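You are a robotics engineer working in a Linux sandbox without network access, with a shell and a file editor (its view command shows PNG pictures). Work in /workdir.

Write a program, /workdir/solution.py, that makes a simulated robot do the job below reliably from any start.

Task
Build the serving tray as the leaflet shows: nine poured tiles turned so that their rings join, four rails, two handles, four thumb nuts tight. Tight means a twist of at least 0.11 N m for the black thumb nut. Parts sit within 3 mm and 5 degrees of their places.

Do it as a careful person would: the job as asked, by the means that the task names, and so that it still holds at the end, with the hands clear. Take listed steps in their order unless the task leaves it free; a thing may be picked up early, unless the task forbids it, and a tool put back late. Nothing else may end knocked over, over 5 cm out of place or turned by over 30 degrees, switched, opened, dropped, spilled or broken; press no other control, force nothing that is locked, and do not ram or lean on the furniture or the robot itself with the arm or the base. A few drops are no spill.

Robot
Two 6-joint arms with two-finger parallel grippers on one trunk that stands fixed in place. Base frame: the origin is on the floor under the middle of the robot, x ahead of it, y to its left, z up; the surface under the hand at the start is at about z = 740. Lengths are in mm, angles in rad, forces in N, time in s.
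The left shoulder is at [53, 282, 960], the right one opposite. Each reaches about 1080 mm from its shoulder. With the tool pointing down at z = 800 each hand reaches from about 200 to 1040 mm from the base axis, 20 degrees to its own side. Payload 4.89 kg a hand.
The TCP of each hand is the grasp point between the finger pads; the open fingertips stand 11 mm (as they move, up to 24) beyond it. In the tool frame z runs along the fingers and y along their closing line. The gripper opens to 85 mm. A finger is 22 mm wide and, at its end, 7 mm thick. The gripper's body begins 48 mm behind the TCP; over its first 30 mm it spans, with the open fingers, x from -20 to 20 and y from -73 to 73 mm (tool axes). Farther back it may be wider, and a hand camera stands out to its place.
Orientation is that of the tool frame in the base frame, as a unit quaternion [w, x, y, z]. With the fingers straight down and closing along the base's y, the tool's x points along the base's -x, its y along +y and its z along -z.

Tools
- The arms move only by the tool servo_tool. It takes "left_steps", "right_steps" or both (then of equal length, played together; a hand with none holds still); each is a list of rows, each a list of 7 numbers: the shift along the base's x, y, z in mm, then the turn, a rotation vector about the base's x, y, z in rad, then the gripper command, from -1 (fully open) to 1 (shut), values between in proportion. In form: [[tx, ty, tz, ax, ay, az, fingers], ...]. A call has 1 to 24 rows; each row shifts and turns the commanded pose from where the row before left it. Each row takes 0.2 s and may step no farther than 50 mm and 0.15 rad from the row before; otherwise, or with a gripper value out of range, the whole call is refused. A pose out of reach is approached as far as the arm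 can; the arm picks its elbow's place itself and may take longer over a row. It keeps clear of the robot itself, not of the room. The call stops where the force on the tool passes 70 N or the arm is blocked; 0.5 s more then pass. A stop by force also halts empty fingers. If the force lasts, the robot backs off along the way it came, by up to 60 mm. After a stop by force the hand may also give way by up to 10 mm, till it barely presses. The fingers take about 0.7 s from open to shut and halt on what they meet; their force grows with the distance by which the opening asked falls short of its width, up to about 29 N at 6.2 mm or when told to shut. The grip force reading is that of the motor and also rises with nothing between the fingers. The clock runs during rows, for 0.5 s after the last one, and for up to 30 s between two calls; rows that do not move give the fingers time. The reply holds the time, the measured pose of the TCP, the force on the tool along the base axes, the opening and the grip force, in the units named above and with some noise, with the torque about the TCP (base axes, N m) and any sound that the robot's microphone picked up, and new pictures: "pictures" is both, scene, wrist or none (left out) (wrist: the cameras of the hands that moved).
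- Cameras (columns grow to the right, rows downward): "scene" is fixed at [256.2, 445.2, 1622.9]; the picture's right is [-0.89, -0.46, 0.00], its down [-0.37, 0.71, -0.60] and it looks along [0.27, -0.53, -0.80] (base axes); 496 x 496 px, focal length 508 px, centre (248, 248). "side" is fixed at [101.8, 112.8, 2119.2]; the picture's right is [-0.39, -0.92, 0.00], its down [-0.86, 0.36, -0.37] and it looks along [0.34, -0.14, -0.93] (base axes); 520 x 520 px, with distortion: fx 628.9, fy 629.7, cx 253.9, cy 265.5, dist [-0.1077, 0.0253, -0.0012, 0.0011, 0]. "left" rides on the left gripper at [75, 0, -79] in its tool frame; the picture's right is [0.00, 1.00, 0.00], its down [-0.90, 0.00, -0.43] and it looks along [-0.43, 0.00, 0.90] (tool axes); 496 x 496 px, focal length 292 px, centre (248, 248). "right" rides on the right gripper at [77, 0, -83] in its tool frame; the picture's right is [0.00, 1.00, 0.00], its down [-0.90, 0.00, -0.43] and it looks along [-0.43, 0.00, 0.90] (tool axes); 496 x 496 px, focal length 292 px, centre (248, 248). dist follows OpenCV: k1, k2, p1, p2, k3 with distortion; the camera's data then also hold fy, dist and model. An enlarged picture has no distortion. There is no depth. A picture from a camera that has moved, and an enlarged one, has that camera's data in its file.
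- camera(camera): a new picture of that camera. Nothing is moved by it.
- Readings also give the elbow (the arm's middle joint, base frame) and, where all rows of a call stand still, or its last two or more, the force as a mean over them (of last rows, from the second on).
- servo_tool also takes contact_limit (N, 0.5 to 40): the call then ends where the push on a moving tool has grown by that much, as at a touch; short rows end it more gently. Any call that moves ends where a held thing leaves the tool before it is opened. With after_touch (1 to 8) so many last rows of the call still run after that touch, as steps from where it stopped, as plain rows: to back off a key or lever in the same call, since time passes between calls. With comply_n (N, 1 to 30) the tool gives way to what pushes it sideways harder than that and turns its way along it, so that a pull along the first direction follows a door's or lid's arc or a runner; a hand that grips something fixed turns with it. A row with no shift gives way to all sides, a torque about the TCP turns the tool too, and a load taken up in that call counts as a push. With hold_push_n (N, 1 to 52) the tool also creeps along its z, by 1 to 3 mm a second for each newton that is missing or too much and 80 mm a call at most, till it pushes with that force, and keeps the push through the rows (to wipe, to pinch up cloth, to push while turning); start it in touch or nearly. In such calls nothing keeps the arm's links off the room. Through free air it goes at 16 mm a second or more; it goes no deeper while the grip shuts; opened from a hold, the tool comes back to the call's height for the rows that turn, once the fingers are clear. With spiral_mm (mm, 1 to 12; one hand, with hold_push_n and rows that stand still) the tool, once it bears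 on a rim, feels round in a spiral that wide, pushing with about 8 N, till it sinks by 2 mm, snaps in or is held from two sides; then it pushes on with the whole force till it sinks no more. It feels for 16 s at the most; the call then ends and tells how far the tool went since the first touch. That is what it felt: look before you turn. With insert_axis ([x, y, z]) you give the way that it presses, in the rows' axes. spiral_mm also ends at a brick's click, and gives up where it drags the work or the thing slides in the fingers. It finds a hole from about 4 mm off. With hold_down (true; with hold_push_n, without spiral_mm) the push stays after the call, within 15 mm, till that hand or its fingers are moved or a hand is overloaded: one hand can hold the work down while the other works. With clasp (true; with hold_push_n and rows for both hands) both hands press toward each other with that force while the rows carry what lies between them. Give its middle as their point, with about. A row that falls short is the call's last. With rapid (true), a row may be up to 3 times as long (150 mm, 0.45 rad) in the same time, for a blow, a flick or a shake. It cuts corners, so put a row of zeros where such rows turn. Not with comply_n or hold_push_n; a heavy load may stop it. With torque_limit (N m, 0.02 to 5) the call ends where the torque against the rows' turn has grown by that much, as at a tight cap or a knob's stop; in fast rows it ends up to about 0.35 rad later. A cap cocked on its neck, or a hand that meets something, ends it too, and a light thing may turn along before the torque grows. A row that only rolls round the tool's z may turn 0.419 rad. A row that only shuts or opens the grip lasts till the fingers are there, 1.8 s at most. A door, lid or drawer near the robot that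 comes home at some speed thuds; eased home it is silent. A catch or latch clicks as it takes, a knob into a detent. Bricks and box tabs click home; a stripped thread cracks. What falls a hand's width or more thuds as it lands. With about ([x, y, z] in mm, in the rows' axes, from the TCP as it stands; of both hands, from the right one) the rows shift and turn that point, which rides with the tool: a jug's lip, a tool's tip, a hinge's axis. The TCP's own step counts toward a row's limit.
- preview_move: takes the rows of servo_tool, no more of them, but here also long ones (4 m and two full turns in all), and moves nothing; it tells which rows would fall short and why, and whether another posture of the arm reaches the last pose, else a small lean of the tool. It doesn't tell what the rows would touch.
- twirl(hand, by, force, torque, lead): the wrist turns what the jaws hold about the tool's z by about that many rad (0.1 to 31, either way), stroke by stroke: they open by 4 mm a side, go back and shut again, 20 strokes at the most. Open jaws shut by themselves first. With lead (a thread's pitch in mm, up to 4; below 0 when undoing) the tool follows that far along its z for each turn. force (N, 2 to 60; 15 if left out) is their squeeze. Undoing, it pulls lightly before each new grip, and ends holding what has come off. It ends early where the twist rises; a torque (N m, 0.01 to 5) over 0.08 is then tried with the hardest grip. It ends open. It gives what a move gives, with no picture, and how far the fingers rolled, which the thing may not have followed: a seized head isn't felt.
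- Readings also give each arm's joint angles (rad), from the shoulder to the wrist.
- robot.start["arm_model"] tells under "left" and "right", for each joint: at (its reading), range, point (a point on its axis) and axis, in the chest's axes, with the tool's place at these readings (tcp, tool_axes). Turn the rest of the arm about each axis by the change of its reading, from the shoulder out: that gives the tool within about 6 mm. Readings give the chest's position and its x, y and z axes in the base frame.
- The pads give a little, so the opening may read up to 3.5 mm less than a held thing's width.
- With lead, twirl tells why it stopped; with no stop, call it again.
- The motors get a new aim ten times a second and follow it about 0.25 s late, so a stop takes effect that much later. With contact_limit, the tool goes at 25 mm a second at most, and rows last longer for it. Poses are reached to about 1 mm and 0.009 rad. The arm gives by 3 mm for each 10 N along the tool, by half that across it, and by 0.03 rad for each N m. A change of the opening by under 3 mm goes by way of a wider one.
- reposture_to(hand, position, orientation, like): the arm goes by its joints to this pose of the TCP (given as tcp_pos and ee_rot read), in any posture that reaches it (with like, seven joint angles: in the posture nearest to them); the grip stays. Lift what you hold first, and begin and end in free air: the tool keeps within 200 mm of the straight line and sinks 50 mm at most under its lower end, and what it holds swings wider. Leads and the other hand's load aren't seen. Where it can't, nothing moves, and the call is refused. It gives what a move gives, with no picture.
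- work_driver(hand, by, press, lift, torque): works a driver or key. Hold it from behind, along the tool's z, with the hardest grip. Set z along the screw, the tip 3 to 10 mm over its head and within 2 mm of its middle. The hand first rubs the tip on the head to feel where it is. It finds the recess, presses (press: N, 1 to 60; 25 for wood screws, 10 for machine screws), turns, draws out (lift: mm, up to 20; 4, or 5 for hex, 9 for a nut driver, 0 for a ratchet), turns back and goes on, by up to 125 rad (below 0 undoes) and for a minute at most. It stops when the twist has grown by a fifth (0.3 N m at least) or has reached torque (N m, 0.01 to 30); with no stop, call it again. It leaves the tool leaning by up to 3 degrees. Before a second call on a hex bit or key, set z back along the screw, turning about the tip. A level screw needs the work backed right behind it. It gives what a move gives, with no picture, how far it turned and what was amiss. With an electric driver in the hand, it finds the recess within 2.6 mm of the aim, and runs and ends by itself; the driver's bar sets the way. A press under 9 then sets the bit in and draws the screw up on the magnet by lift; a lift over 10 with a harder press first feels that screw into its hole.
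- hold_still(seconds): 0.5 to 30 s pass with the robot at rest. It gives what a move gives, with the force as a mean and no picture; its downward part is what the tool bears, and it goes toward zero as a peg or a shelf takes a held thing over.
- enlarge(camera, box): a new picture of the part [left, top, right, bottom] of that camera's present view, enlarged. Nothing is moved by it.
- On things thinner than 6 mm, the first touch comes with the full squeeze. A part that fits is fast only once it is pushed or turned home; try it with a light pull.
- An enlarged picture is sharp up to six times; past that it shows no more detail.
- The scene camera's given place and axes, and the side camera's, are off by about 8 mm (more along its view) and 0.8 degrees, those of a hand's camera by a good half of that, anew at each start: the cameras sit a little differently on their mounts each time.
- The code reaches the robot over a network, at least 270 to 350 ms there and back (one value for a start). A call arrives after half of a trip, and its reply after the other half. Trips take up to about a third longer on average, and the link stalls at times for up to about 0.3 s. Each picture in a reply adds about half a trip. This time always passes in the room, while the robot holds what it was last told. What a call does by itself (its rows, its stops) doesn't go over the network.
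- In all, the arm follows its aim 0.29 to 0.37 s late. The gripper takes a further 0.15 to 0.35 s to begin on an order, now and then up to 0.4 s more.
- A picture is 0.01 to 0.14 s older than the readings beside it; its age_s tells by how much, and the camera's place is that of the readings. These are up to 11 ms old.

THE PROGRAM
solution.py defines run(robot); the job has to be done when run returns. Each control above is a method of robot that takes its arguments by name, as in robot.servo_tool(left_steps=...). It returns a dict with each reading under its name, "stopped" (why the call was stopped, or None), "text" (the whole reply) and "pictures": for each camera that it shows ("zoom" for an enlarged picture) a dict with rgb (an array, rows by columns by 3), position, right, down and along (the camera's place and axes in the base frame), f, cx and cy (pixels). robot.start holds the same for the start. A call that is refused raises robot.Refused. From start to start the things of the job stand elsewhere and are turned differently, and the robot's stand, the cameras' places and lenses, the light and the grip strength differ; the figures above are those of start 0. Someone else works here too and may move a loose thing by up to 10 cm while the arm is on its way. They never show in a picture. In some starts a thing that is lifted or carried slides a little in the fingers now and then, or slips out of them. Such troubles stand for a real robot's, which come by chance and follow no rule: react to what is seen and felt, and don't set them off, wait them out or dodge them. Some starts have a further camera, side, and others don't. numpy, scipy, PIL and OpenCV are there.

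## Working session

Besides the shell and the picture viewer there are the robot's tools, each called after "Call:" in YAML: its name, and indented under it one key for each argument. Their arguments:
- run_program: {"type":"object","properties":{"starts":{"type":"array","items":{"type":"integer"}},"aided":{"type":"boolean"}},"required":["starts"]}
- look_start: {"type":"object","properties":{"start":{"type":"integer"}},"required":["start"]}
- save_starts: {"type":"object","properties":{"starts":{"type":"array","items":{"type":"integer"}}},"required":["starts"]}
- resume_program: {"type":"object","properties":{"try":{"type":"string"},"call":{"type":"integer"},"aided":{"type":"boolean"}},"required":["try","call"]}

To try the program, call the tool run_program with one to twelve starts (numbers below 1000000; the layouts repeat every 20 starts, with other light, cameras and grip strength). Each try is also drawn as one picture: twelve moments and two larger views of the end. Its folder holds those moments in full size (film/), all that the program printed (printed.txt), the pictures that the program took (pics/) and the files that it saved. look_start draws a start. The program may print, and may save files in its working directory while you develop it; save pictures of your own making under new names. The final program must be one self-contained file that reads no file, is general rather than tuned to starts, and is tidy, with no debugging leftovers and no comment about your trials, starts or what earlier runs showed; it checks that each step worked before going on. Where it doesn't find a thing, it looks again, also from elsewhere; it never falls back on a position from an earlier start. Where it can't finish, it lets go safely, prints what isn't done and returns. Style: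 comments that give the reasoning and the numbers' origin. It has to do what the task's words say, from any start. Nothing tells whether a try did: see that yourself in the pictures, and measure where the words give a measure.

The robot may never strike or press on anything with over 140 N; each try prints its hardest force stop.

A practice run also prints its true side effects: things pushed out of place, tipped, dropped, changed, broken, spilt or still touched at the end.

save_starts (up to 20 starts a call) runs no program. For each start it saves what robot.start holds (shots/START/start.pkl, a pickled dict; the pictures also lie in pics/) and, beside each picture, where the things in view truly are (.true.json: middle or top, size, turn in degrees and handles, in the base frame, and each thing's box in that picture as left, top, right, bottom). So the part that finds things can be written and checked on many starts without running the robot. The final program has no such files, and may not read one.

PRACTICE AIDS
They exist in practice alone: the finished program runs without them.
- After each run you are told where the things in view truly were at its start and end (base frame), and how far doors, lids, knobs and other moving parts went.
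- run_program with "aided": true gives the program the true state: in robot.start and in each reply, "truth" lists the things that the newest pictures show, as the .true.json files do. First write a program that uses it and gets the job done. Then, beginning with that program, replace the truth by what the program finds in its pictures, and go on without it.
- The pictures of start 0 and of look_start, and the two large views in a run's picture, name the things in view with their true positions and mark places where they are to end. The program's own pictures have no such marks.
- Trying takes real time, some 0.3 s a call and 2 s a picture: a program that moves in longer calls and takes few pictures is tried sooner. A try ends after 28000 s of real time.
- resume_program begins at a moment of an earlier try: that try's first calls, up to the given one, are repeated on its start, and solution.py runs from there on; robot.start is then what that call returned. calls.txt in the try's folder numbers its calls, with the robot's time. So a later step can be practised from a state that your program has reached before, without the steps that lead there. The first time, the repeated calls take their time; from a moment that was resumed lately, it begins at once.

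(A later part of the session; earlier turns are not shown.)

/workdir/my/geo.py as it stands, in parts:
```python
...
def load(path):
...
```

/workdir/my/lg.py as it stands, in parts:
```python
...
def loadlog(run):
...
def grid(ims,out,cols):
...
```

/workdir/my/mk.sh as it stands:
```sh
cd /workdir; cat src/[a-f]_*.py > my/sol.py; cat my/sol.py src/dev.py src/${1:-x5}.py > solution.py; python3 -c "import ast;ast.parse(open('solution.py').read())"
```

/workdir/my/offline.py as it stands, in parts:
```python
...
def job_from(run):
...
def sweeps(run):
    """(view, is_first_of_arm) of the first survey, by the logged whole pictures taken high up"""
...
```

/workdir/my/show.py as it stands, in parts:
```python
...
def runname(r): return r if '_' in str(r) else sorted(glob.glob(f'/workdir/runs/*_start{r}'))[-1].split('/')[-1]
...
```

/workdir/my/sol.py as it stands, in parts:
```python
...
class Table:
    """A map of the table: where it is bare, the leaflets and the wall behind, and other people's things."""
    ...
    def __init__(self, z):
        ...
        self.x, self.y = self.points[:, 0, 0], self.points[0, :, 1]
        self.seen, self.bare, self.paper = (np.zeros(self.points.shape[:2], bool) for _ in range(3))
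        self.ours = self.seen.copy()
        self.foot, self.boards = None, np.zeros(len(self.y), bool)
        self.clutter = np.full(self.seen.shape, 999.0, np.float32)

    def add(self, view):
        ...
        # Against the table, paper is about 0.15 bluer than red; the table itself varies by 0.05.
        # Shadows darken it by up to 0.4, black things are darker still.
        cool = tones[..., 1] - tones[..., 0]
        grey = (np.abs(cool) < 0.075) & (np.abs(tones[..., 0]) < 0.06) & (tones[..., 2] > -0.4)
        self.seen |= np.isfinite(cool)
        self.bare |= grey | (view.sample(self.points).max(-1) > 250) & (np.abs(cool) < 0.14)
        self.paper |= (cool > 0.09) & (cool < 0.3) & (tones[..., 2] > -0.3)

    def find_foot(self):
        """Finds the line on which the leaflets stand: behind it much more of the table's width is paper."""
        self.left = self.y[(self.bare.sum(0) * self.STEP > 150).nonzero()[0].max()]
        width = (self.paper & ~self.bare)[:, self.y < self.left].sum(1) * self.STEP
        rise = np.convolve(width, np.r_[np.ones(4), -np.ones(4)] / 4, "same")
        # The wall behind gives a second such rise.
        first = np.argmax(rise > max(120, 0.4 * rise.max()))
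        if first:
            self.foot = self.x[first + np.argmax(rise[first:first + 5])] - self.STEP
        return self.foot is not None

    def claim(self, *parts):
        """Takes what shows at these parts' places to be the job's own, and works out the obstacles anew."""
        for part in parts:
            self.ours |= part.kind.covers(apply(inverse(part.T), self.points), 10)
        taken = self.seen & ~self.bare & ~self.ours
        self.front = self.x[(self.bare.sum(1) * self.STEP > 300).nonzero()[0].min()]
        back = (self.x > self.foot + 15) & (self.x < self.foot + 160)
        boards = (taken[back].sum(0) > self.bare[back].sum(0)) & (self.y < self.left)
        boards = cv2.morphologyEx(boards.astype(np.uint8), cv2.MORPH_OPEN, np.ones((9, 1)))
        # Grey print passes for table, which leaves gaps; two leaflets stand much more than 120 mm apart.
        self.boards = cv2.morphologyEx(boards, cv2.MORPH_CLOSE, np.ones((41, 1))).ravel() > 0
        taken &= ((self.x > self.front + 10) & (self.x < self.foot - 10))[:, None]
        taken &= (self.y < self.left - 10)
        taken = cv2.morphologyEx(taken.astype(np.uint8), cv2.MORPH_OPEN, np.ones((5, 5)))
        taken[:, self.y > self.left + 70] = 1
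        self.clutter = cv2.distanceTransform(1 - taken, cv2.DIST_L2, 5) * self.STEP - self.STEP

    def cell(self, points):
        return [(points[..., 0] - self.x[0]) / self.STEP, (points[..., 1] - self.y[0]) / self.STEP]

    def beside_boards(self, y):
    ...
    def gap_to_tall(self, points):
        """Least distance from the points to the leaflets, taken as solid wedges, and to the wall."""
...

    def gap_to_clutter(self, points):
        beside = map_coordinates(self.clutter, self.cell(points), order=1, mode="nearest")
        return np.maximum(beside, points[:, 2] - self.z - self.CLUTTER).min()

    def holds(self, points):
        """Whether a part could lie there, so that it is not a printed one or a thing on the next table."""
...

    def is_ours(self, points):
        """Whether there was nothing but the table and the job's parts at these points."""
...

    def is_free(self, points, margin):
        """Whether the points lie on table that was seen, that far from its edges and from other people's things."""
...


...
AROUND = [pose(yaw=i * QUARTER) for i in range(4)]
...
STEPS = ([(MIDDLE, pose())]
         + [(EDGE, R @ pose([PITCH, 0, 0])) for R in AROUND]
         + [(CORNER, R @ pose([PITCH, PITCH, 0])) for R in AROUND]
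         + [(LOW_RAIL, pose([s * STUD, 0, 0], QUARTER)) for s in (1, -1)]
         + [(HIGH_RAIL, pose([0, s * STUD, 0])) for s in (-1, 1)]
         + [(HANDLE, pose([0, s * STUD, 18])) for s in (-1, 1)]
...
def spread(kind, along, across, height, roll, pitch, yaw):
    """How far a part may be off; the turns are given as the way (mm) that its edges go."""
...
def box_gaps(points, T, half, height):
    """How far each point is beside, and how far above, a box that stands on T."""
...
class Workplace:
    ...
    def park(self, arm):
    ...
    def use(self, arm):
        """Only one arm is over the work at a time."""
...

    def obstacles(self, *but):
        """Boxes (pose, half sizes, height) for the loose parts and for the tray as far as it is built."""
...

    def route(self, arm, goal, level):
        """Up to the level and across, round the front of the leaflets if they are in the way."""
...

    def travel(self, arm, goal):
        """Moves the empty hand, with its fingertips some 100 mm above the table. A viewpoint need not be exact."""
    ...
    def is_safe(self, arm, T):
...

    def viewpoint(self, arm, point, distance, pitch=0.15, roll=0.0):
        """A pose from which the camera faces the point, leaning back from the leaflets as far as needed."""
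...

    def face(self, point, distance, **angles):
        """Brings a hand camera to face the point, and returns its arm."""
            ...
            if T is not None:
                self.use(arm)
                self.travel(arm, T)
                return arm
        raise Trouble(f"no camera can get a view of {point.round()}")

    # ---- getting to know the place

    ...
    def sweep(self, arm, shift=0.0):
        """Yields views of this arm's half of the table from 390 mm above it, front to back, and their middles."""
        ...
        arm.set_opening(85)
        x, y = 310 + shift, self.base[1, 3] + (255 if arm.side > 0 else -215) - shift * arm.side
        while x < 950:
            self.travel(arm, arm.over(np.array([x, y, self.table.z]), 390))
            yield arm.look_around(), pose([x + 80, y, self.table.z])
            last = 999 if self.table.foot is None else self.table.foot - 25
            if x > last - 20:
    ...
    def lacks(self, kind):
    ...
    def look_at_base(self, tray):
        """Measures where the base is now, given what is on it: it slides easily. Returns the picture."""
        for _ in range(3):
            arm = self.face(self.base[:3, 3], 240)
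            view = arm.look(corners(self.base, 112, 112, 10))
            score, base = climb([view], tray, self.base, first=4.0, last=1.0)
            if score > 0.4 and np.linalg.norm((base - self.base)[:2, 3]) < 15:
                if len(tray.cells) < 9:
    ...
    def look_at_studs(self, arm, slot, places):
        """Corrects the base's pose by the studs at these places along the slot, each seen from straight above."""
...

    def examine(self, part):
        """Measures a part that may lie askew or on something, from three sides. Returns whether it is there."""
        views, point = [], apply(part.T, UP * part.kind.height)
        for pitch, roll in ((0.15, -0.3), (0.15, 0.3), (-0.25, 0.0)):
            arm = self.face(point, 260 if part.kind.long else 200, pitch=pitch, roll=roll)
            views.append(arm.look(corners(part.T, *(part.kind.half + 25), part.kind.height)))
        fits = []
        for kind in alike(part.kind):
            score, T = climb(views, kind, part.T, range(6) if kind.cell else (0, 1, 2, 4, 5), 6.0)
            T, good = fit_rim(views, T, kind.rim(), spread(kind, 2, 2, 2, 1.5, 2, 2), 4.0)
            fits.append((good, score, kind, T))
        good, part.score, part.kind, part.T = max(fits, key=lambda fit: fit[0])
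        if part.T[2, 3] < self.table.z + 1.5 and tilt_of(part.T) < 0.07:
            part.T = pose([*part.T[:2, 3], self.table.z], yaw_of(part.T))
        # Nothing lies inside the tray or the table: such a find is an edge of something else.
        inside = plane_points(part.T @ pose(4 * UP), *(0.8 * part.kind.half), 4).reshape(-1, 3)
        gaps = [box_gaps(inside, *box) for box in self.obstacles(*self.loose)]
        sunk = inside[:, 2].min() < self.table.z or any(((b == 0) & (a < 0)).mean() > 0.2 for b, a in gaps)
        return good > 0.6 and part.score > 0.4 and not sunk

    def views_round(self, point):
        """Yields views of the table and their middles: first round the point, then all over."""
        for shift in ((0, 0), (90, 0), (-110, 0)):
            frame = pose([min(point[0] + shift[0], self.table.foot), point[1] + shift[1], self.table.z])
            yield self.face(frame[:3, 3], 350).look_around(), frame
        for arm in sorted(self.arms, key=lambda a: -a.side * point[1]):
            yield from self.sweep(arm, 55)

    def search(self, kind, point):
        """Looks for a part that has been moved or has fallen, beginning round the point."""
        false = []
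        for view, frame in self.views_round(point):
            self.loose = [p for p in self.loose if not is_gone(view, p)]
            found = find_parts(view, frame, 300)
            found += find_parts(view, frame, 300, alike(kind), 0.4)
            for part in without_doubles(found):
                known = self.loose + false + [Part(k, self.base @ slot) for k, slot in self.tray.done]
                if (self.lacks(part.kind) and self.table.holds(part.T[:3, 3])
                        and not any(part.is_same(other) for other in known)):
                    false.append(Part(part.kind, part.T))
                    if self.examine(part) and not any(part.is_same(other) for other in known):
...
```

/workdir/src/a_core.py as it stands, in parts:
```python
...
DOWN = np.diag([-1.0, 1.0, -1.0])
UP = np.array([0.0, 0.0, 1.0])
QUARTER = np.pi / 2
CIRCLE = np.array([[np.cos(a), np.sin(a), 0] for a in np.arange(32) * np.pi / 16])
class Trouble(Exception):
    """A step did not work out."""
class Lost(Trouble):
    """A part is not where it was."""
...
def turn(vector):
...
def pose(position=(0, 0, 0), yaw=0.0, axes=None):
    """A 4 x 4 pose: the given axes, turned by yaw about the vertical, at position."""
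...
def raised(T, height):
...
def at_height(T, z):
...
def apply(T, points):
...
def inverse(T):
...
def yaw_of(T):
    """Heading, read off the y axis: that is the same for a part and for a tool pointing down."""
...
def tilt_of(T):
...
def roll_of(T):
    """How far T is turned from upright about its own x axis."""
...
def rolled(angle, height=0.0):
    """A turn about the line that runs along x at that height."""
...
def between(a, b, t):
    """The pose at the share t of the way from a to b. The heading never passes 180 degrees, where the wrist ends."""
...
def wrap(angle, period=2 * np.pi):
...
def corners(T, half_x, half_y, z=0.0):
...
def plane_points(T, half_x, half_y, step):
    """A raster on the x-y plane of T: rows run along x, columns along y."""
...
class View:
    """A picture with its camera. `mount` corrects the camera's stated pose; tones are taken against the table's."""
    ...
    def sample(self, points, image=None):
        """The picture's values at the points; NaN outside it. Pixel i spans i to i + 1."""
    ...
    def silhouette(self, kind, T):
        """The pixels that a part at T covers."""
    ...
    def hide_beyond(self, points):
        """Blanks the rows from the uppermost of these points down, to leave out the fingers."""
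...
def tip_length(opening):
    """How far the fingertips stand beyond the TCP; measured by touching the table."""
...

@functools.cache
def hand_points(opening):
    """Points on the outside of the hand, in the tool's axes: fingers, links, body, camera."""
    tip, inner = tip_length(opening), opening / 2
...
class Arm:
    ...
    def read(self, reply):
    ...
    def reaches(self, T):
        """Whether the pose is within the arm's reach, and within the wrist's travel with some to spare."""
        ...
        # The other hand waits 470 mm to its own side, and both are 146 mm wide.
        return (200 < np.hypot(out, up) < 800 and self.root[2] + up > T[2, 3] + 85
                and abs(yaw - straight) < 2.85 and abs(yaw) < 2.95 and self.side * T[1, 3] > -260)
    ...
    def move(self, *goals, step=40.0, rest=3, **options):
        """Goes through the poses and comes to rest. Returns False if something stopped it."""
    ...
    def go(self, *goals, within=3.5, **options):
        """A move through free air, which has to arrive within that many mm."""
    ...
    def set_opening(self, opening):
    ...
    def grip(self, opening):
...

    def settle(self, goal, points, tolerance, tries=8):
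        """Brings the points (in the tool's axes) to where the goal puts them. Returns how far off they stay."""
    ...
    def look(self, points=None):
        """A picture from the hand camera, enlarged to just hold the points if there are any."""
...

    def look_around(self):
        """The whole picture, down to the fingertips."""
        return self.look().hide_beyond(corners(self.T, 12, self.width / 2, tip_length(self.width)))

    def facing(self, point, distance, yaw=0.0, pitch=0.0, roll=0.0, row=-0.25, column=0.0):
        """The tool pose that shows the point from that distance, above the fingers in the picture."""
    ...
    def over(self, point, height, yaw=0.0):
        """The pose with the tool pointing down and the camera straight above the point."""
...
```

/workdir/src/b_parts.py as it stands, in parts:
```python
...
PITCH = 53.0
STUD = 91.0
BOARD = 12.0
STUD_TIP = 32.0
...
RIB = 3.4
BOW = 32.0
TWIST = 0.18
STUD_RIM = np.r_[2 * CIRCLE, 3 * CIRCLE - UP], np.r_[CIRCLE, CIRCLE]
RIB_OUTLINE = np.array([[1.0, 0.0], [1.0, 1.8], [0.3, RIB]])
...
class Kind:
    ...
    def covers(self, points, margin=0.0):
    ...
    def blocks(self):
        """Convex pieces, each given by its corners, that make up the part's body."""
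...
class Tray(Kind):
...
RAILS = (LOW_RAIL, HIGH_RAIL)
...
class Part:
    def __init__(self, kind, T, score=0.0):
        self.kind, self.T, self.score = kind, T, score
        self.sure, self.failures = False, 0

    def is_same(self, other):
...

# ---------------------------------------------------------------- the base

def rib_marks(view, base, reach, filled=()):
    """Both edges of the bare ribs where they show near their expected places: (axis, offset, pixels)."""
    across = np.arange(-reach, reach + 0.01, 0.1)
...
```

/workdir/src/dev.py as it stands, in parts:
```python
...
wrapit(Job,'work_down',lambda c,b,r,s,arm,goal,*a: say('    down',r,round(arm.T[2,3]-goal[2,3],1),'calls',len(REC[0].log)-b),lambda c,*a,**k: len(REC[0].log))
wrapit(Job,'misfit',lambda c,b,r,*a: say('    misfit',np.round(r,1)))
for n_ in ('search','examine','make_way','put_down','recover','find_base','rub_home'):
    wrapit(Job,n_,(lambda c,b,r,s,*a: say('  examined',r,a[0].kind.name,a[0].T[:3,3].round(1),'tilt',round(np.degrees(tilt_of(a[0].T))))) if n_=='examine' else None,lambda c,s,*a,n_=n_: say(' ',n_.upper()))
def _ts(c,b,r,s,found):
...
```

View /workdir/my/o.png

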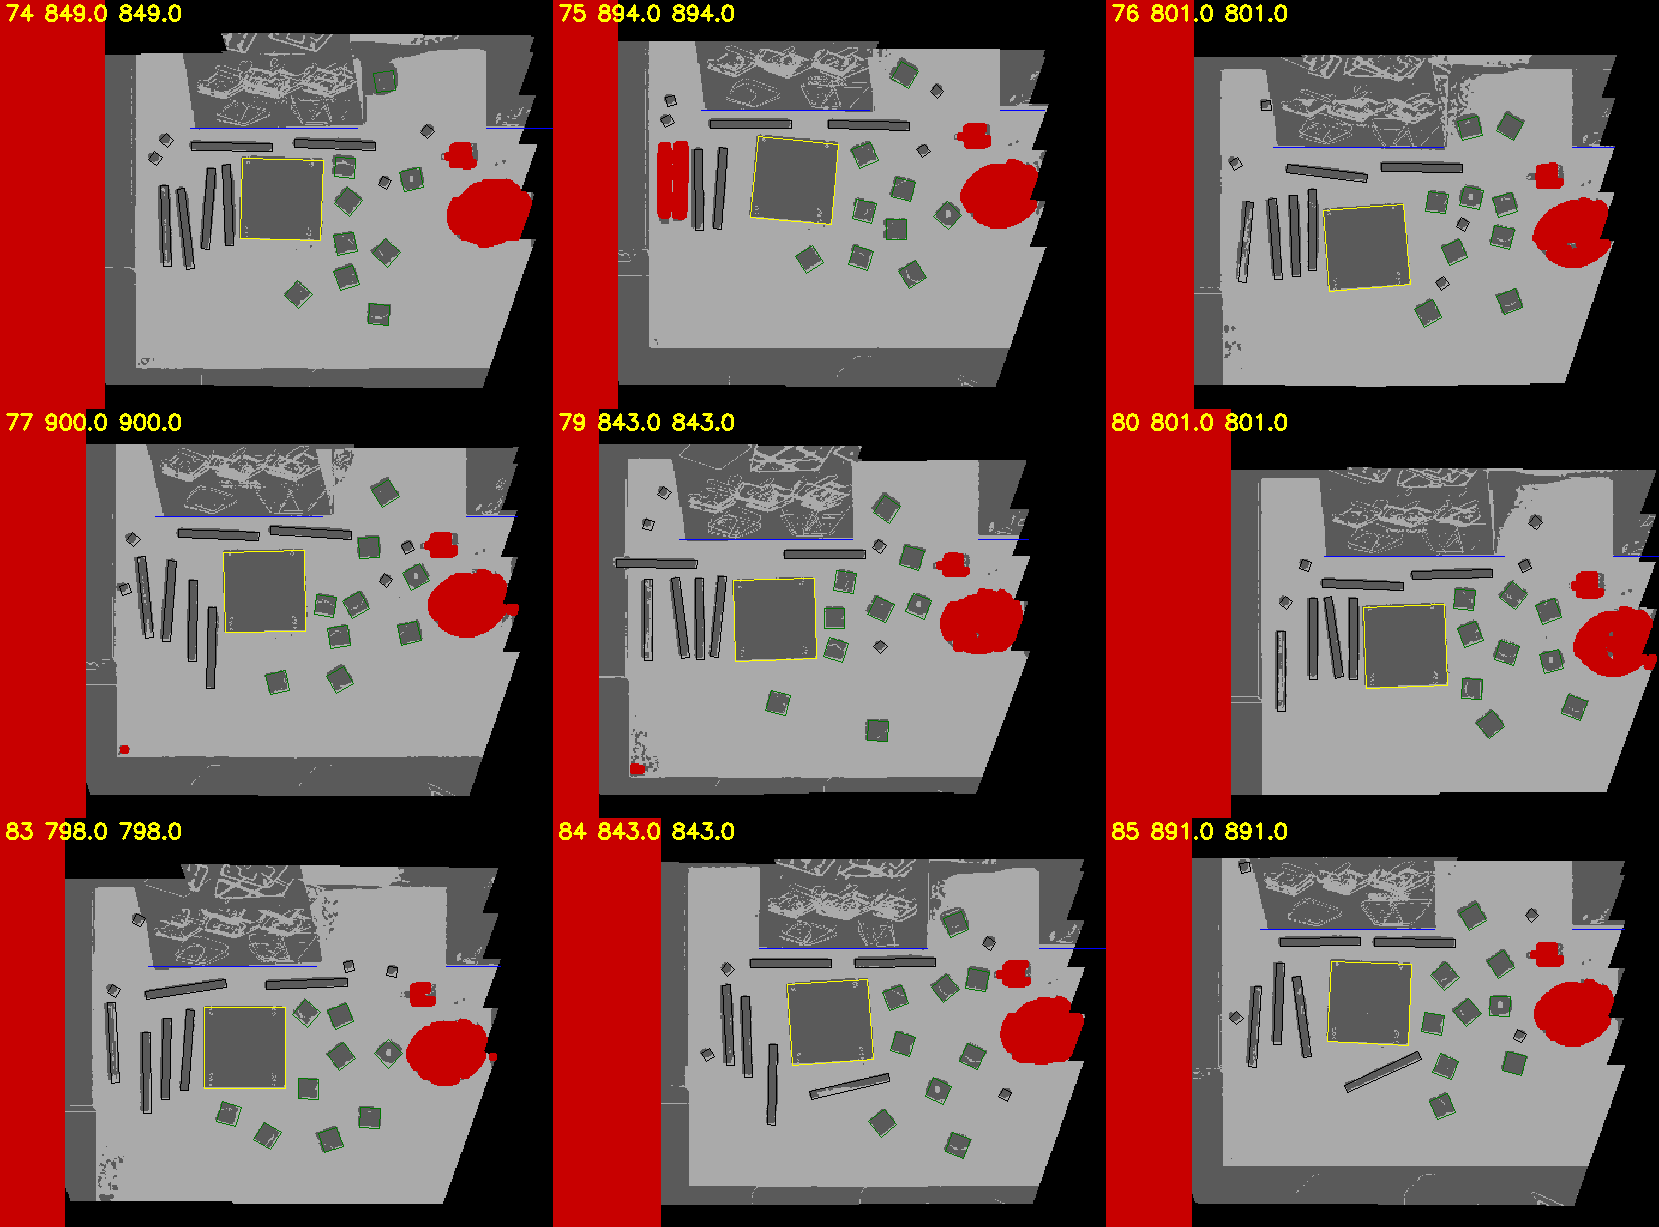

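```bash
cd /workdir; python3 - <<'E'
import sys; sys.path.insert(0,'/workdir/my'); from ed import *
sub('''        self.seen, self.bare, self.paper = (np.zeros(self.points.shape[:2], bool) for _ in range(3))
        self.ours = self.seen.copy()
''','''        self.seen, self.grey, self.bare, self.paper, self.ours = np.zeros((5, *self.points.shape[:2]), bool)
''')
cut('''        # Shadows darken it by up to 0.4''','    def cell(self','''        cool = tones[..., 1] - tones[..., 0]
        grey = (np.abs(cool) < 0.075) & (np.abs(tones[..., 0]) < 0.06)
        grey |= (view.sample(self.points).max(-1) > 250) & (np.abs(cool) < 0.14)
        self.seen |= np.isfinite(cool)
        self.grey |= grey
        # Black things have the table's hue too. Of the shadows, only that of a leaflet is as dark.
        self.bare |= grey & (tones[..., 2] > -0.4)
        self.paper |= (cool > 0.09) & (cool < 0.3) & (tones[..., 2] > -0.3)

    def find_foot(self):
        """Finds the line on which the leaflets stand: behind it much more of the table's width is paper."""
        self.left = self.y[(self.grey.sum(0) * self.STEP > 150).nonzero()[0].max()]
        width = (self.paper & ~self.grey)[:, self.y < self.left].sum(1) * self.STEP
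        rise = np.convolve(width, np.r_[np.ones(4), -np.ones(4)] / 4, "same")
        # The wall behind gives a second such rise.
        first = np.argmax(rise > max(120, 0.4 * rise.max()))
        if first:
            self.foot = self.x[first + np.argmax(rise[first:first + 5])] - self.STEP
        return self.foot is not None

    def claim(self, *parts):
        """Takes what shows at these parts' places to be the job's own, and works out the obstacles anew."""
        for part in parts:
            self.ours |= part.kind.covers(apply(inverse(part.T), self.points), 10)
        self.front = self.x[(self.bare.sum(1) * self.STEP > 300).nonzero()[0].min()]
        back = (self.x > self.foot + 15) & (self.x < self.foot + 160)
        boards = (self.seen & ~self.grey & ~self.ours)[back].sum(0) > self.grey[back].sum(0)
        boards = cv2.morphologyEx(np.uint8(boards & (self.y < self.left)), cv2.MORPH_OPEN, np.ones((9, 1)))
        # Grey print passes for table, which leaves gaps; two leaflets stand much more than 120 mm apart.
        self.boards = cv2.morphologyEx(boards, cv2.MORPH_CLOSE, np.ones((41, 1))).ravel() > 0
        taken = self.seen & ~self.bare & ~self.ours & (self.y < self.left - 10)
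        taken &= ((self.x > self.front + 10) & (self.x < self.foot - 10))[:, None]
        taken = cv2.morphologyEx(np.uint8(taken), cv2.MORPH_OPEN, np.ones((5, 5)))
        taken[:, self.y > self.left + 70] = 1
        self.clutter = cv2.distanceTransform(1 - taken, cv2.DIST_L2, 5) * self.STEP - self.STEP

''')
cut('    def is_ours(self, points):','    def is_free(','')
sub('''    def gap_to_clutter(self, points):
        beside = map_coordinates(self.clutter, self.cell(points), order=1, mode="nearest")
        return np.maximum(beside, points[:, 2] - self.z - self.CLUTTER).min()
''','''    def beside_clutter(self, points):
        return map_coordinates(self.clutter, self.cell(points), order=1, mode="nearest")

    def gap_to_clutter(self, points):
        return np.maximum(self.beside_clutter(points), points[:, 2] - self.z - self.CLUTTER).min()
''')
sub('(255 if arm.side > 0 else -215) - shift * arm.side','(255 if arm.side > 0 else -215) - shift')

# ---- fallen parts
sub('''

# ---------------------------------------------------------------- the base
''','''

# ---------------------------------------------------------------- parts that lie anyhow

def evidence(view, kind, known):
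    """For each pixel: 1 if it has the part's colour, -1 if not, and 0 if one of the known parts accounts for it."""
    red, blue, light = np.moveaxis(cv2.GaussianBlur(view.tones, (0, 0), 0.8), -1, 0)
    # In glare and in shade, the wood is 0.05 to 0.3 redder than the table and brass 0.35 to 1.1 less blue.
    if kind is HANDLE:
        coloured, mistakable = blue < -0.35, (HANDLE, MIDDLE)
    elif kind is NUT:
        coloured, mistakable = (light - blue < -0.5) & (np.abs(blue - 0.08) < 0.27) & (np.abs(red) < 0.15), (NUT,)
    else:
        coloured, mistakable = (red > 0.05) & (blue > -0.35), RAILS
    accounted = np.zeros(red.shape, np.uint8)
    for part in sorted(known, key=lambda p: p.T[2, 3] + p.kind.height):
        same = part.kind in mistakable or (kind in RAILS and part.kind.colour == "wood")
        accounted[view.silhouette(part.kind, part.T) > 0] = same
    return np.float32(np.where(coloured, 1.0 - cv2.dilate(accounted, np.ones((5, 5))), -1.0) * np.isfinite(red))


def shares(view, signs, kind, T):
    """How much of the outline of a part at T speaks for it, and how much against it."""
    inside = signs[view.silhouette(kind, T) > 0]
    return np.array([(inside > 0).sum(), (inside < 0).sum()]) / max(len(inside), 1)


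def find_patches(view, signs, kind, frame, radius, allowed):
    """Rough poses for the part, where a patch of about its size has its colour."""
    step, hits = 3.0, []
    for yaw in np.radians(np.arange(0, 180, 5) if kind.long else [0]):
        points = plane_points(pose(frame[:3, 3] + 22 * UP, yaw), radius, radius, step)
        image = np.float32((view.sample(points, signs) > 0) & allowed(points))
        share = cv2.blur(image, (7, round(2 * kind.half[0] / step)), borderType=cv2.BORDER_CONSTANT)
        for row, col in np.argwhere((share > 0.2) & (share == cv2.dilate(share, np.ones((21, 21), np.uint8)))):
            hits.append(Part(kind, pose(points[row, col] - kind.tall / 2 * UP, yaw), share[row, col]))
    return without_doubles(hits)


def fit_body(views, signs, kind, T):
    """The pose near T, lying on any side, whose outlines best cover what speaks for the part in the views."""
    middle = pose(UP * kind.tall / 2)
    scale = np.array([8, 4, 6, 0.3, 5 / kind.half[0], 4 / kind.half[0]])

    def improve(start, images, size):
        def place(x):
            return start @ middle @ pose(x[:3], axes=turn([0, x[4], x[5]])) @ rolled(x[3]) @ inverse(middle)

        def cost(x):
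            return -sum(image[view.silhouette(kind, place(x * scale)) > 0].sum() for view, image in zip(views, images))

        fit = minimize(cost, np.zeros(6), method="Nelder-Mead",
                       options=dict(initial_simplex=size * np.r_[np.zeros((1, 6)), np.eye(6)], maxfev=250))
        return fit.fun, place(fit.x * scale)

    # Blurred and with little penalty, the evidence draws the outline from farther off.
    blurred = [cv2.GaussianBlur(np.maximum(image, -0.15), (0, 0), 3) for image in signs]
    fits = []
    for i in range(4 if kind in RAILS else 6):
        start = T @ (pose(yaw=i * np.pi / 5) @ rolled(QUARTER * (i > 0), 5.5) if kind is NUT else
                     rolled(i * (QUARTER if kind in RAILS else np.pi / 3), kind.tall / 2))
        fit = None, start
        for images, size in ((blurred, 1.5), (signs, 0.7), (signs, -0.4)):
            fit = improve(fit[1], images, size)
        fits.append(fit)
    return min(fits, key=lambda fit: fit[0])[1]


# ---------------------------------------------------------------- the base
''')
E
sh my/mk.sh x5; cat > my/t8.py <<'E'
from offline import *
import time
def overlay(v,kind,T,signs=None,size=400):
    im=bgr(v.rgb*1.2)
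    if signs is not None: im[signs>0]=im[signs>0]*0.6+np.array([0,100,0]); im[signs==0]=im[signs==0]*0.6+np.array([100,0,0])
    for k,t in zip(kind,T): cv2.drawContours(im,cv2.findContours(v.silhouette(k,t),cv2.RETR_LIST,cv2.CHAIN_APPROX_NONE)[0],-1,(0,0,255),1)
    return cv2.resize(im,(size,size))
if __name__=='__main__':
    r='80'; job=job_from(r); log,notes=loadlog(runname(r)); tts=[]
    for v,first in sweeps(r):
        if first: tts.append(np.nanmedian(v.sample(plane_points(pose([-150,0,-BOARD])@job.base,100,200,4),v.tones),axis=(0,1)))
    def V(i):
        h=log[i][1]['camera']=='right'; return View(pic(log,i),job.arms[h].mount,tts[h])
    base=[n for n in notes if n.get('tag')=='look_at_base' and n['views'][0][0]==246][0]['T']
    lost=[n for n in notes if n.get('tag')=='pick' and n['views'][0][0]<246][-1]['T']
    known=[p for p in job.loose if not p.kind.cell and np.linalg.norm((p.T-lost)[:3,3])>15]+[Part(Tray(),base)]+[Part(k,base@s) for k,s in STEPS[:9]]
    v=V(248); v.rgb[280:]=v.tones[280:]=np.nan
    t0=time.time(); s=evidence(v,LOW_RAIL,known); ps=find_patches(v,s,LOW_RAIL,pose([650,60,740]),300,job.table.holds); print(time.time()-t0,[(p.T[:3,3],p.score) for p in ps])
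    ims=[overlay(v,[LOW_RAIL]*len(ps),[p.T for p in ps],s,496)]
    vs=[V(i) for i in (246,248,270)]; ss=[evidence(v,LOW_RAIL,known) for v in vs]
    t0=time.time(); T=fit_body(vs,ss,LOW_RAIL,ps[0].T); print(time.time()-t0,T[:3,3],np.degrees(roll_of(T)),T[2,0],[shares(v,s,LOW_RAIL,T) for v,s in zip(vs,ss)])
    ims+=[overlay(v,[LOW_RAIL],[T],s,496) for v,s in zip(vs,ss)]
    grid(ims,'/workdir/my/o.png',2)
E
python3 my/t8.py
```

```text
0.28967714309692383 [(array([626.49,  36.65, 753.  ]), 0.36460555)]
6.660268306732178 [627.68  43.16 770.04] -89.78493946621809 -0.07197212004506437 [array([0.35, 0.07]), array([0.37, 0.03]), array([0.37, 0.07])]
```

View /workdir/my/o.png

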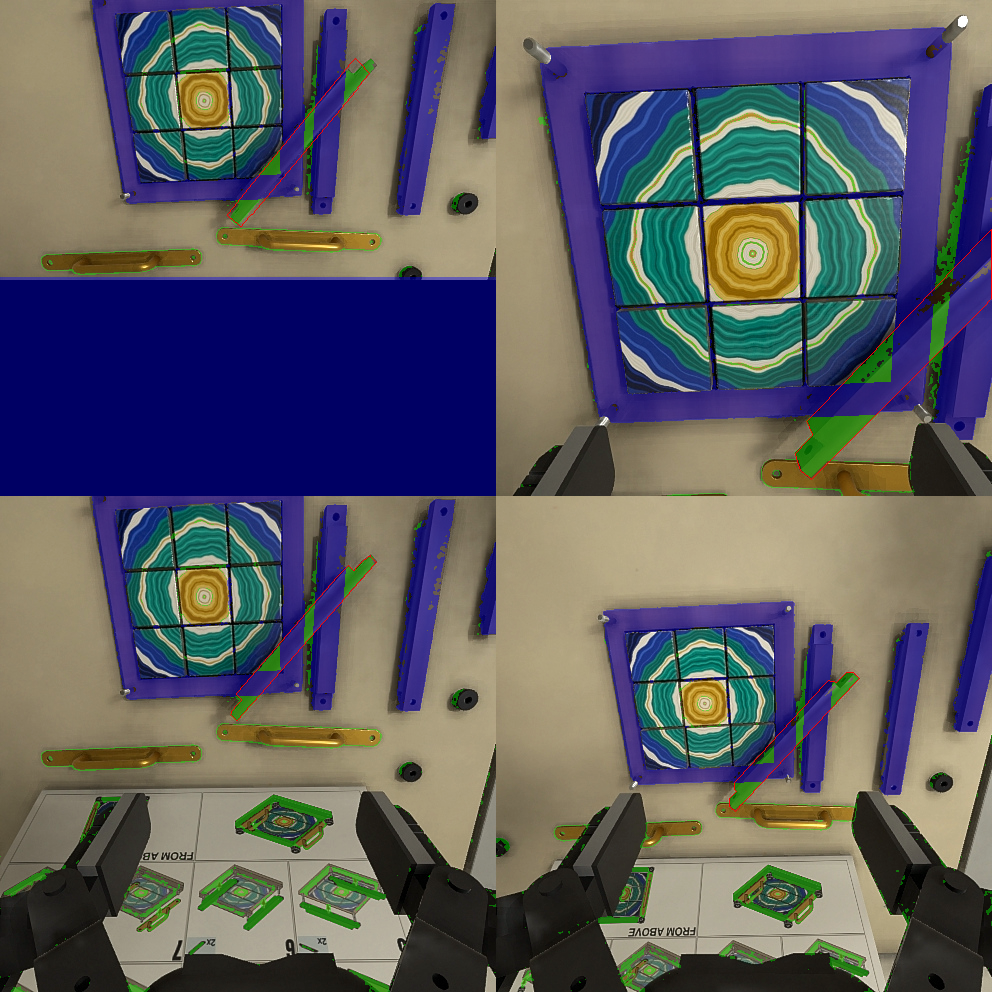

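```bash
cd /workdir; python3 - <<'E'
import sys; sys.path.insert(0,'/workdir/my'); from ed import *
sub('self.root[2] + up > T[2, 3] + 85','self.root[2] + up > T[2, 3] + 70')
sub('''    def look_around(self):
        """The whole picture, down to the fingertips."""
        return self.look().hide_beyond(''','''    def look_around(self, points=None):
        """Such a picture down to the fingertips."""
        return self.look(points).hide_beyond(''')
sub('''        self.sure, self.failures = False, 0
''','''        self.sure, self.tried = False, []

    def flip(self):
        """Takes the underside for the top: a nut stays a nut, and one sort of rail becomes the other."""
        self.T = self.T @ rolled(np.pi, self.kind.height / 2)
        self.kind = {LOW_RAIL: HIGH_RAIL, HIGH_RAIL: LOW_RAIL, NUT: NUT}[self.kind]

    def grip_line(self):
        """A frame in the middle of what the fingers take of it: x along the part, z as near upright as can be."""
        return self.T @ pose(UP * (BOW if self.kind is HANDLE else self.kind.height / 2)) @ rolled(-roll_of(self.T))
''')
sub('''    @functools.cache
    def rim(self):
        """Points on the edges of the upper face, and''','''    def lowest(self, T):
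        return apply(T, np.concatenate(self.blocks()))[:, 2].min()

    @functools.cache
    def rim(self):
        """Points on the edges of the upper face, and''')
# ---- workplace
cut('    def obstacles(self, *but):','    def route(','''    def known(self, *but):
        """All the parts whose poses are known."""
        placed = [Part(kind, self.base @ slot) for kind, slot in self.tray.done]
        return [part for part in (Part(self.tray, self.base), *placed, *self.loose) if part not in but]

    def obstacles(self, *but):
        """Boxes (pose, half sizes, height) for the loose parts and for the tray as far as it is built."""
        boxes = [(self.base @ R @ pose([STUD, STUD, 0]), (3, 3), STUD_TIP) for R in AROUND]
        for part in self.known(*but):
            boxes.append((part.T, part.kind.half, part.kind.height))
            boxes += [(part.T, (50, 5), HANDLE.tall)] * (part.kind is HANDLE)
        return boxes

''')
cut('    def viewpoint(self, arm','    # ---- getting to know','''    def face(self, point, distance, pitch=0.15, roll=0.0):
        """Brings a hand camera to face the point, leaning back from the leaflets as needed. Returns its arm or None."""
        for arm in sorted(self.arms, key=lambda a: a is not self.active):
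            for less in (0, 0.15, 0.3, 0.45, 0.6):
                T = arm.facing(point, distance, pitch=pitch - less, roll=roll)
                if self.is_safe(arm, T):
                    self.use(arm)
                    self.travel(arm, T)
                    return arm
        return None

''')
sub('''        self.use(arm)
        arm.set_opening(85)
        x, y = 310''','''        x, y = 310''')
sub('''        while x < 950:
''','''        while x < 950:
            self.use(arm)
            arm.set_opening(85)
''')
sub('''            arm = self.face(self.base[:3, 3], 240)
''','''            arm = self.face(self.base[:3, 3], 240)
            if arm is None:
                break
''')
cut('    def examine(self, part):',None,'''    def examine(self, part):
        """Measures a part that may lie anyhow, from three sides. Returns whether it is there."""
        kind, views = part.kind, []
        frame = pose(part.grip_line()[:3, 3], np.arctan2(part.T[1, 0], part.T[0, 0]))
        for pitch, roll in ((0.15, -0.3), (0.15, 0.3), (-0.25, 0.0)):
            arm = self.face(frame[:3, 3], 270 if kind.long else 200, pitch, roll)
            views += [arm.look_around(corners(frame, *(kind.half + 30)))] if arm else []
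        if not views:
            return False
        if kind.cell:
            score, part.T = climb(views, kind, part.T, range(6), 6.0)
            there = score > 0.4
        else:
            signs = [evidence(view, kind, self.known(part)) for view in views]
            part.T = fit_body(views, signs, kind, part.T)
            pro, contra = np.mean([shares(view, image, kind, part.T) for view, image in zip(views, signs)], 0)
            there = pro > max(0.1, 1.5 * contra) and contra < 0.25
            if part.T[2, 2] < 0 and kind is not HANDLE:
                part.flip()
            if kind is NUT:
                part.T = part.T @ pose(yaw=np.arctan2(-part.T[2, 0], part.T[2, 1]))
        if there and (kind.cell or tilt_of(part.T) < 0.5):
            fits = [(*fit_rim(views, part.T, sort.rim(), spread(kind, 2, 2, 2, 1.5, 2, 2), 4.0), sort)
                    for sort in alike(kind)]
            T, good, sort = max(fits, key=lambda fit: fit[1])
            if good > 0.6:
                part.T, part.kind = T, sort
            there = good > 0.6 or not kind.cell
        # Nothing lies inside the tray or the table: such a find is an edge of something else.
        inside = plane_points(part.T @ pose(kind.tall / 2 * UP), *([0.8, 0.4] * kind.half), 4).reshape(-1, 3)
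        gaps = [box_gaps(inside, *box) for box in self.obstacles(*self.loose)]
        sunk = inside[:, 2].min() < self.table.z or any(((b == 0) & (a < 0)).mean() > 0.2 for b, a in gaps)
        self.rest_on_table(part)
        return there and not sunk

    def rest_on_table(self, part):
        """If the part lies on the table but for the error of measuring, makes that exact."""
        kind, T = part.kind, part.T
        roll = roll_of(T)
        side = np.sign(roll) * TOPPLED if kind is HANDLE and abs(roll) > 1 else roll - wrap(roll, QUARTER)
        flat = pose(T[:3, 3], np.arctan2(T[1, 0], T[0, 0])) @ rolled(side)
        flat = raised(flat, self.table.z - kind.lowest(flat))
        if np.abs(corners(T, *kind.half) - corners(flat, *kind.half))[:, 2].max() < 3.5:
            part.T = flat

    def is_on_table(self, part):
        return abs(part.kind.lowest(part.T) - self.table.z) + abs(part.T[2, 0]) < 1e-6

    def is_stray(self, part):
        """Whether the part lies on something, or has fallen over."""
        return not self.is_on_table(part) or tilt_of(part.T) > 1e-3

    def views_round(self, point):
        """Yields views of the table and their middles: first round the point, then all over."""
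        for shift in (0, 90, -110):
            frame = pose([min(point[0] + shift, self.table.foot), point[1], self.table.z])
            arm = self.face(frame[:3, 3], 350)
            if arm:
                yield arm.look_around(), frame
        for arm in sorted(self.arms, key=lambda a: -a.side * point[1]):
            yield from self.sweep(arm, 55)

    def suspects(self, view, frame, kind):
        """Yields what may be missing parts in the view: clear finds of any kind, then less clear ones of this kind."""
        for part in find_parts(view, frame, 300):
            if self.lacks(part.kind) and (
                    part.kind.cell or shares(view, evidence(view, part.kind, self.known()), part.kind, part.T)[0] > 0.3):
                yield part
        if kind.cell:
            yield from find_parts(view, frame, 300, [kind], 0.4)
            return

        def allowed(points):
            return self.table.holds(points) & (kind.long | (self.table.beside_clutter(points) > 10))

        yield from find_patches(view, evidence(view, kind, self.known()), kind, frame, 300, allowed)[:3]
        # A rail that has dropped onto its studs hardly shows against the base.
        yield from (Part(sort, self.base @ slot) for sort, slot in self.todo if sort is kind and kind in RAILS)

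    def search(self, kind, point):
        """Looks for a part that has been moved or has fallen, beginning round the point."""
        false = []
        for view, frame in self.views_round(point):
            self.loose = [p for p in self.loose if not is_gone(view, p)]
            for part in self.suspects(view, frame, kind):
                if self.table.holds(part.T[:3, 3]) and not any(part.is_same(other) for other in self.known() + false):
                    false.append(Part(part.kind, part.T))
                    if self.examine(part) and not any(part.is_same(other) for other in self.known()):
                        self.loose.append(part)
                        self.table.claim(*[part] * (not self.is_stray(part)))
                    if not self.lacks(kind):
                        return
        raise Trouble(f"no {kind.name} is to be found")
''')
sub('BOW = 32.0\n','BOW = 32.0\nTOPPLED = np.radians(100.6)\n')
E
cat > src/e_job.py <<'E'


# ---------------------------------------------------------------- the job

def tool_over(height, angle, lean, opening):
    """The tool's pose in a part's axes, with the fingertips' lowest corner at that height over its middle."""
    # Leaning about the closing line dips one corner of the 22 mm wide fingertips. It is kept 3 mm off the middle.
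    return (pose([0, 0, height + 3 * np.sin(abs(lean))], angle, turn([0, lean, 0]))
            @ pose([-8 * np.sign(lean), 0, tip_length(opening)], axes=DOWN))


class Grasp:
    """A way to take a part: the tool's pose in the part's axes, and the opening with which it comes down."""

    def __init__(self, kind, angle, tips, play, lean):
        self.T = tool_over(tips, angle, lean, kind.width)
        self.angle, self.tips = angle, tips
        self.opening = kind.width + 2 * play + 4 * (kind is HANDLE)


class Job(Workplace):

    def __init__(self, robot):
        super().__init__(robot)
        self.setbacks, self.chance = 0, np.random.default_rng(0)

    # ---- planning

    def luck(self):
        """After setbacks some chance comes into the costs, so that the same try is not made over and over."""
        return self.chance.uniform(0, 2 * self.setbacks)

    def room(self, T, opening, but=None):
        """Room (mm) round the hand at that pose. Room below counts fourfold: the way down is felt."""
        points = apply(T, hand_points(opening))
        gaps = [box_gaps(points, *box) for box in self.obstacles(but)]
        return min(self.table.gap_to_tall(points) - 9, self.table.gap_to_clutter(points),
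                   *(np.maximum(beside, 4 * above - 3).min() for beside, above in gaps))

    def grasps(self, arm, part, leans=(0.0,)):
        """The best feasible grasp, with its cost, for each heading from which the part can be taken."""
        kind = part.kind
        count = 12 if kind is NUT else 2 if kind.long else 4
        for angle in np.arange(count) * 2 * np.pi / count:
            options = []
            for tips, play, lean in itertools.product(kind.tips, (6, 3), leans):
                grasp = Grasp(kind, angle, tips, play, lean)
                T = part.T @ grasp.T
                if arm.reaches(T) and arm.reaches(raised(T, 60)):
                    room = self.room(T, grasp.opening, part)
                    if room > 0.5 and apply(T, hand_points(kind.width))[:, 2].min() > self.table.z + 1.5:
                        cost = 12 / min(room, play, 6) + (tips - kind.tips[0]) / 2 + 15 / min(room + 3, 15)
                        cost += sum(1 + 6 * np.cos(angle - other) ** 2 for other in part.tried)
                        options.append((cost + abs(yaw_of(T)) + 10 * abs(lean) + self.luck(), grasp))
            if options:
                yield min(options, key=lambda option: option[0])

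    def can_put(self, arm, T, opening):
        return (arm.reaches(T) and arm.reaches(raised(T, 50))
                and self.table.gap_to_tall(apply(T, hand_points(opening))) > 8)

    def under_fingers(self, T):
        """The height of what the fingertips come down on, for the tool at T in the base's axes."""
        cells = [tuple(np.round(apply(T, [0, side * PITCH, 0])[:2] / PITCH).astype(int)) for side in (-1, 1)]
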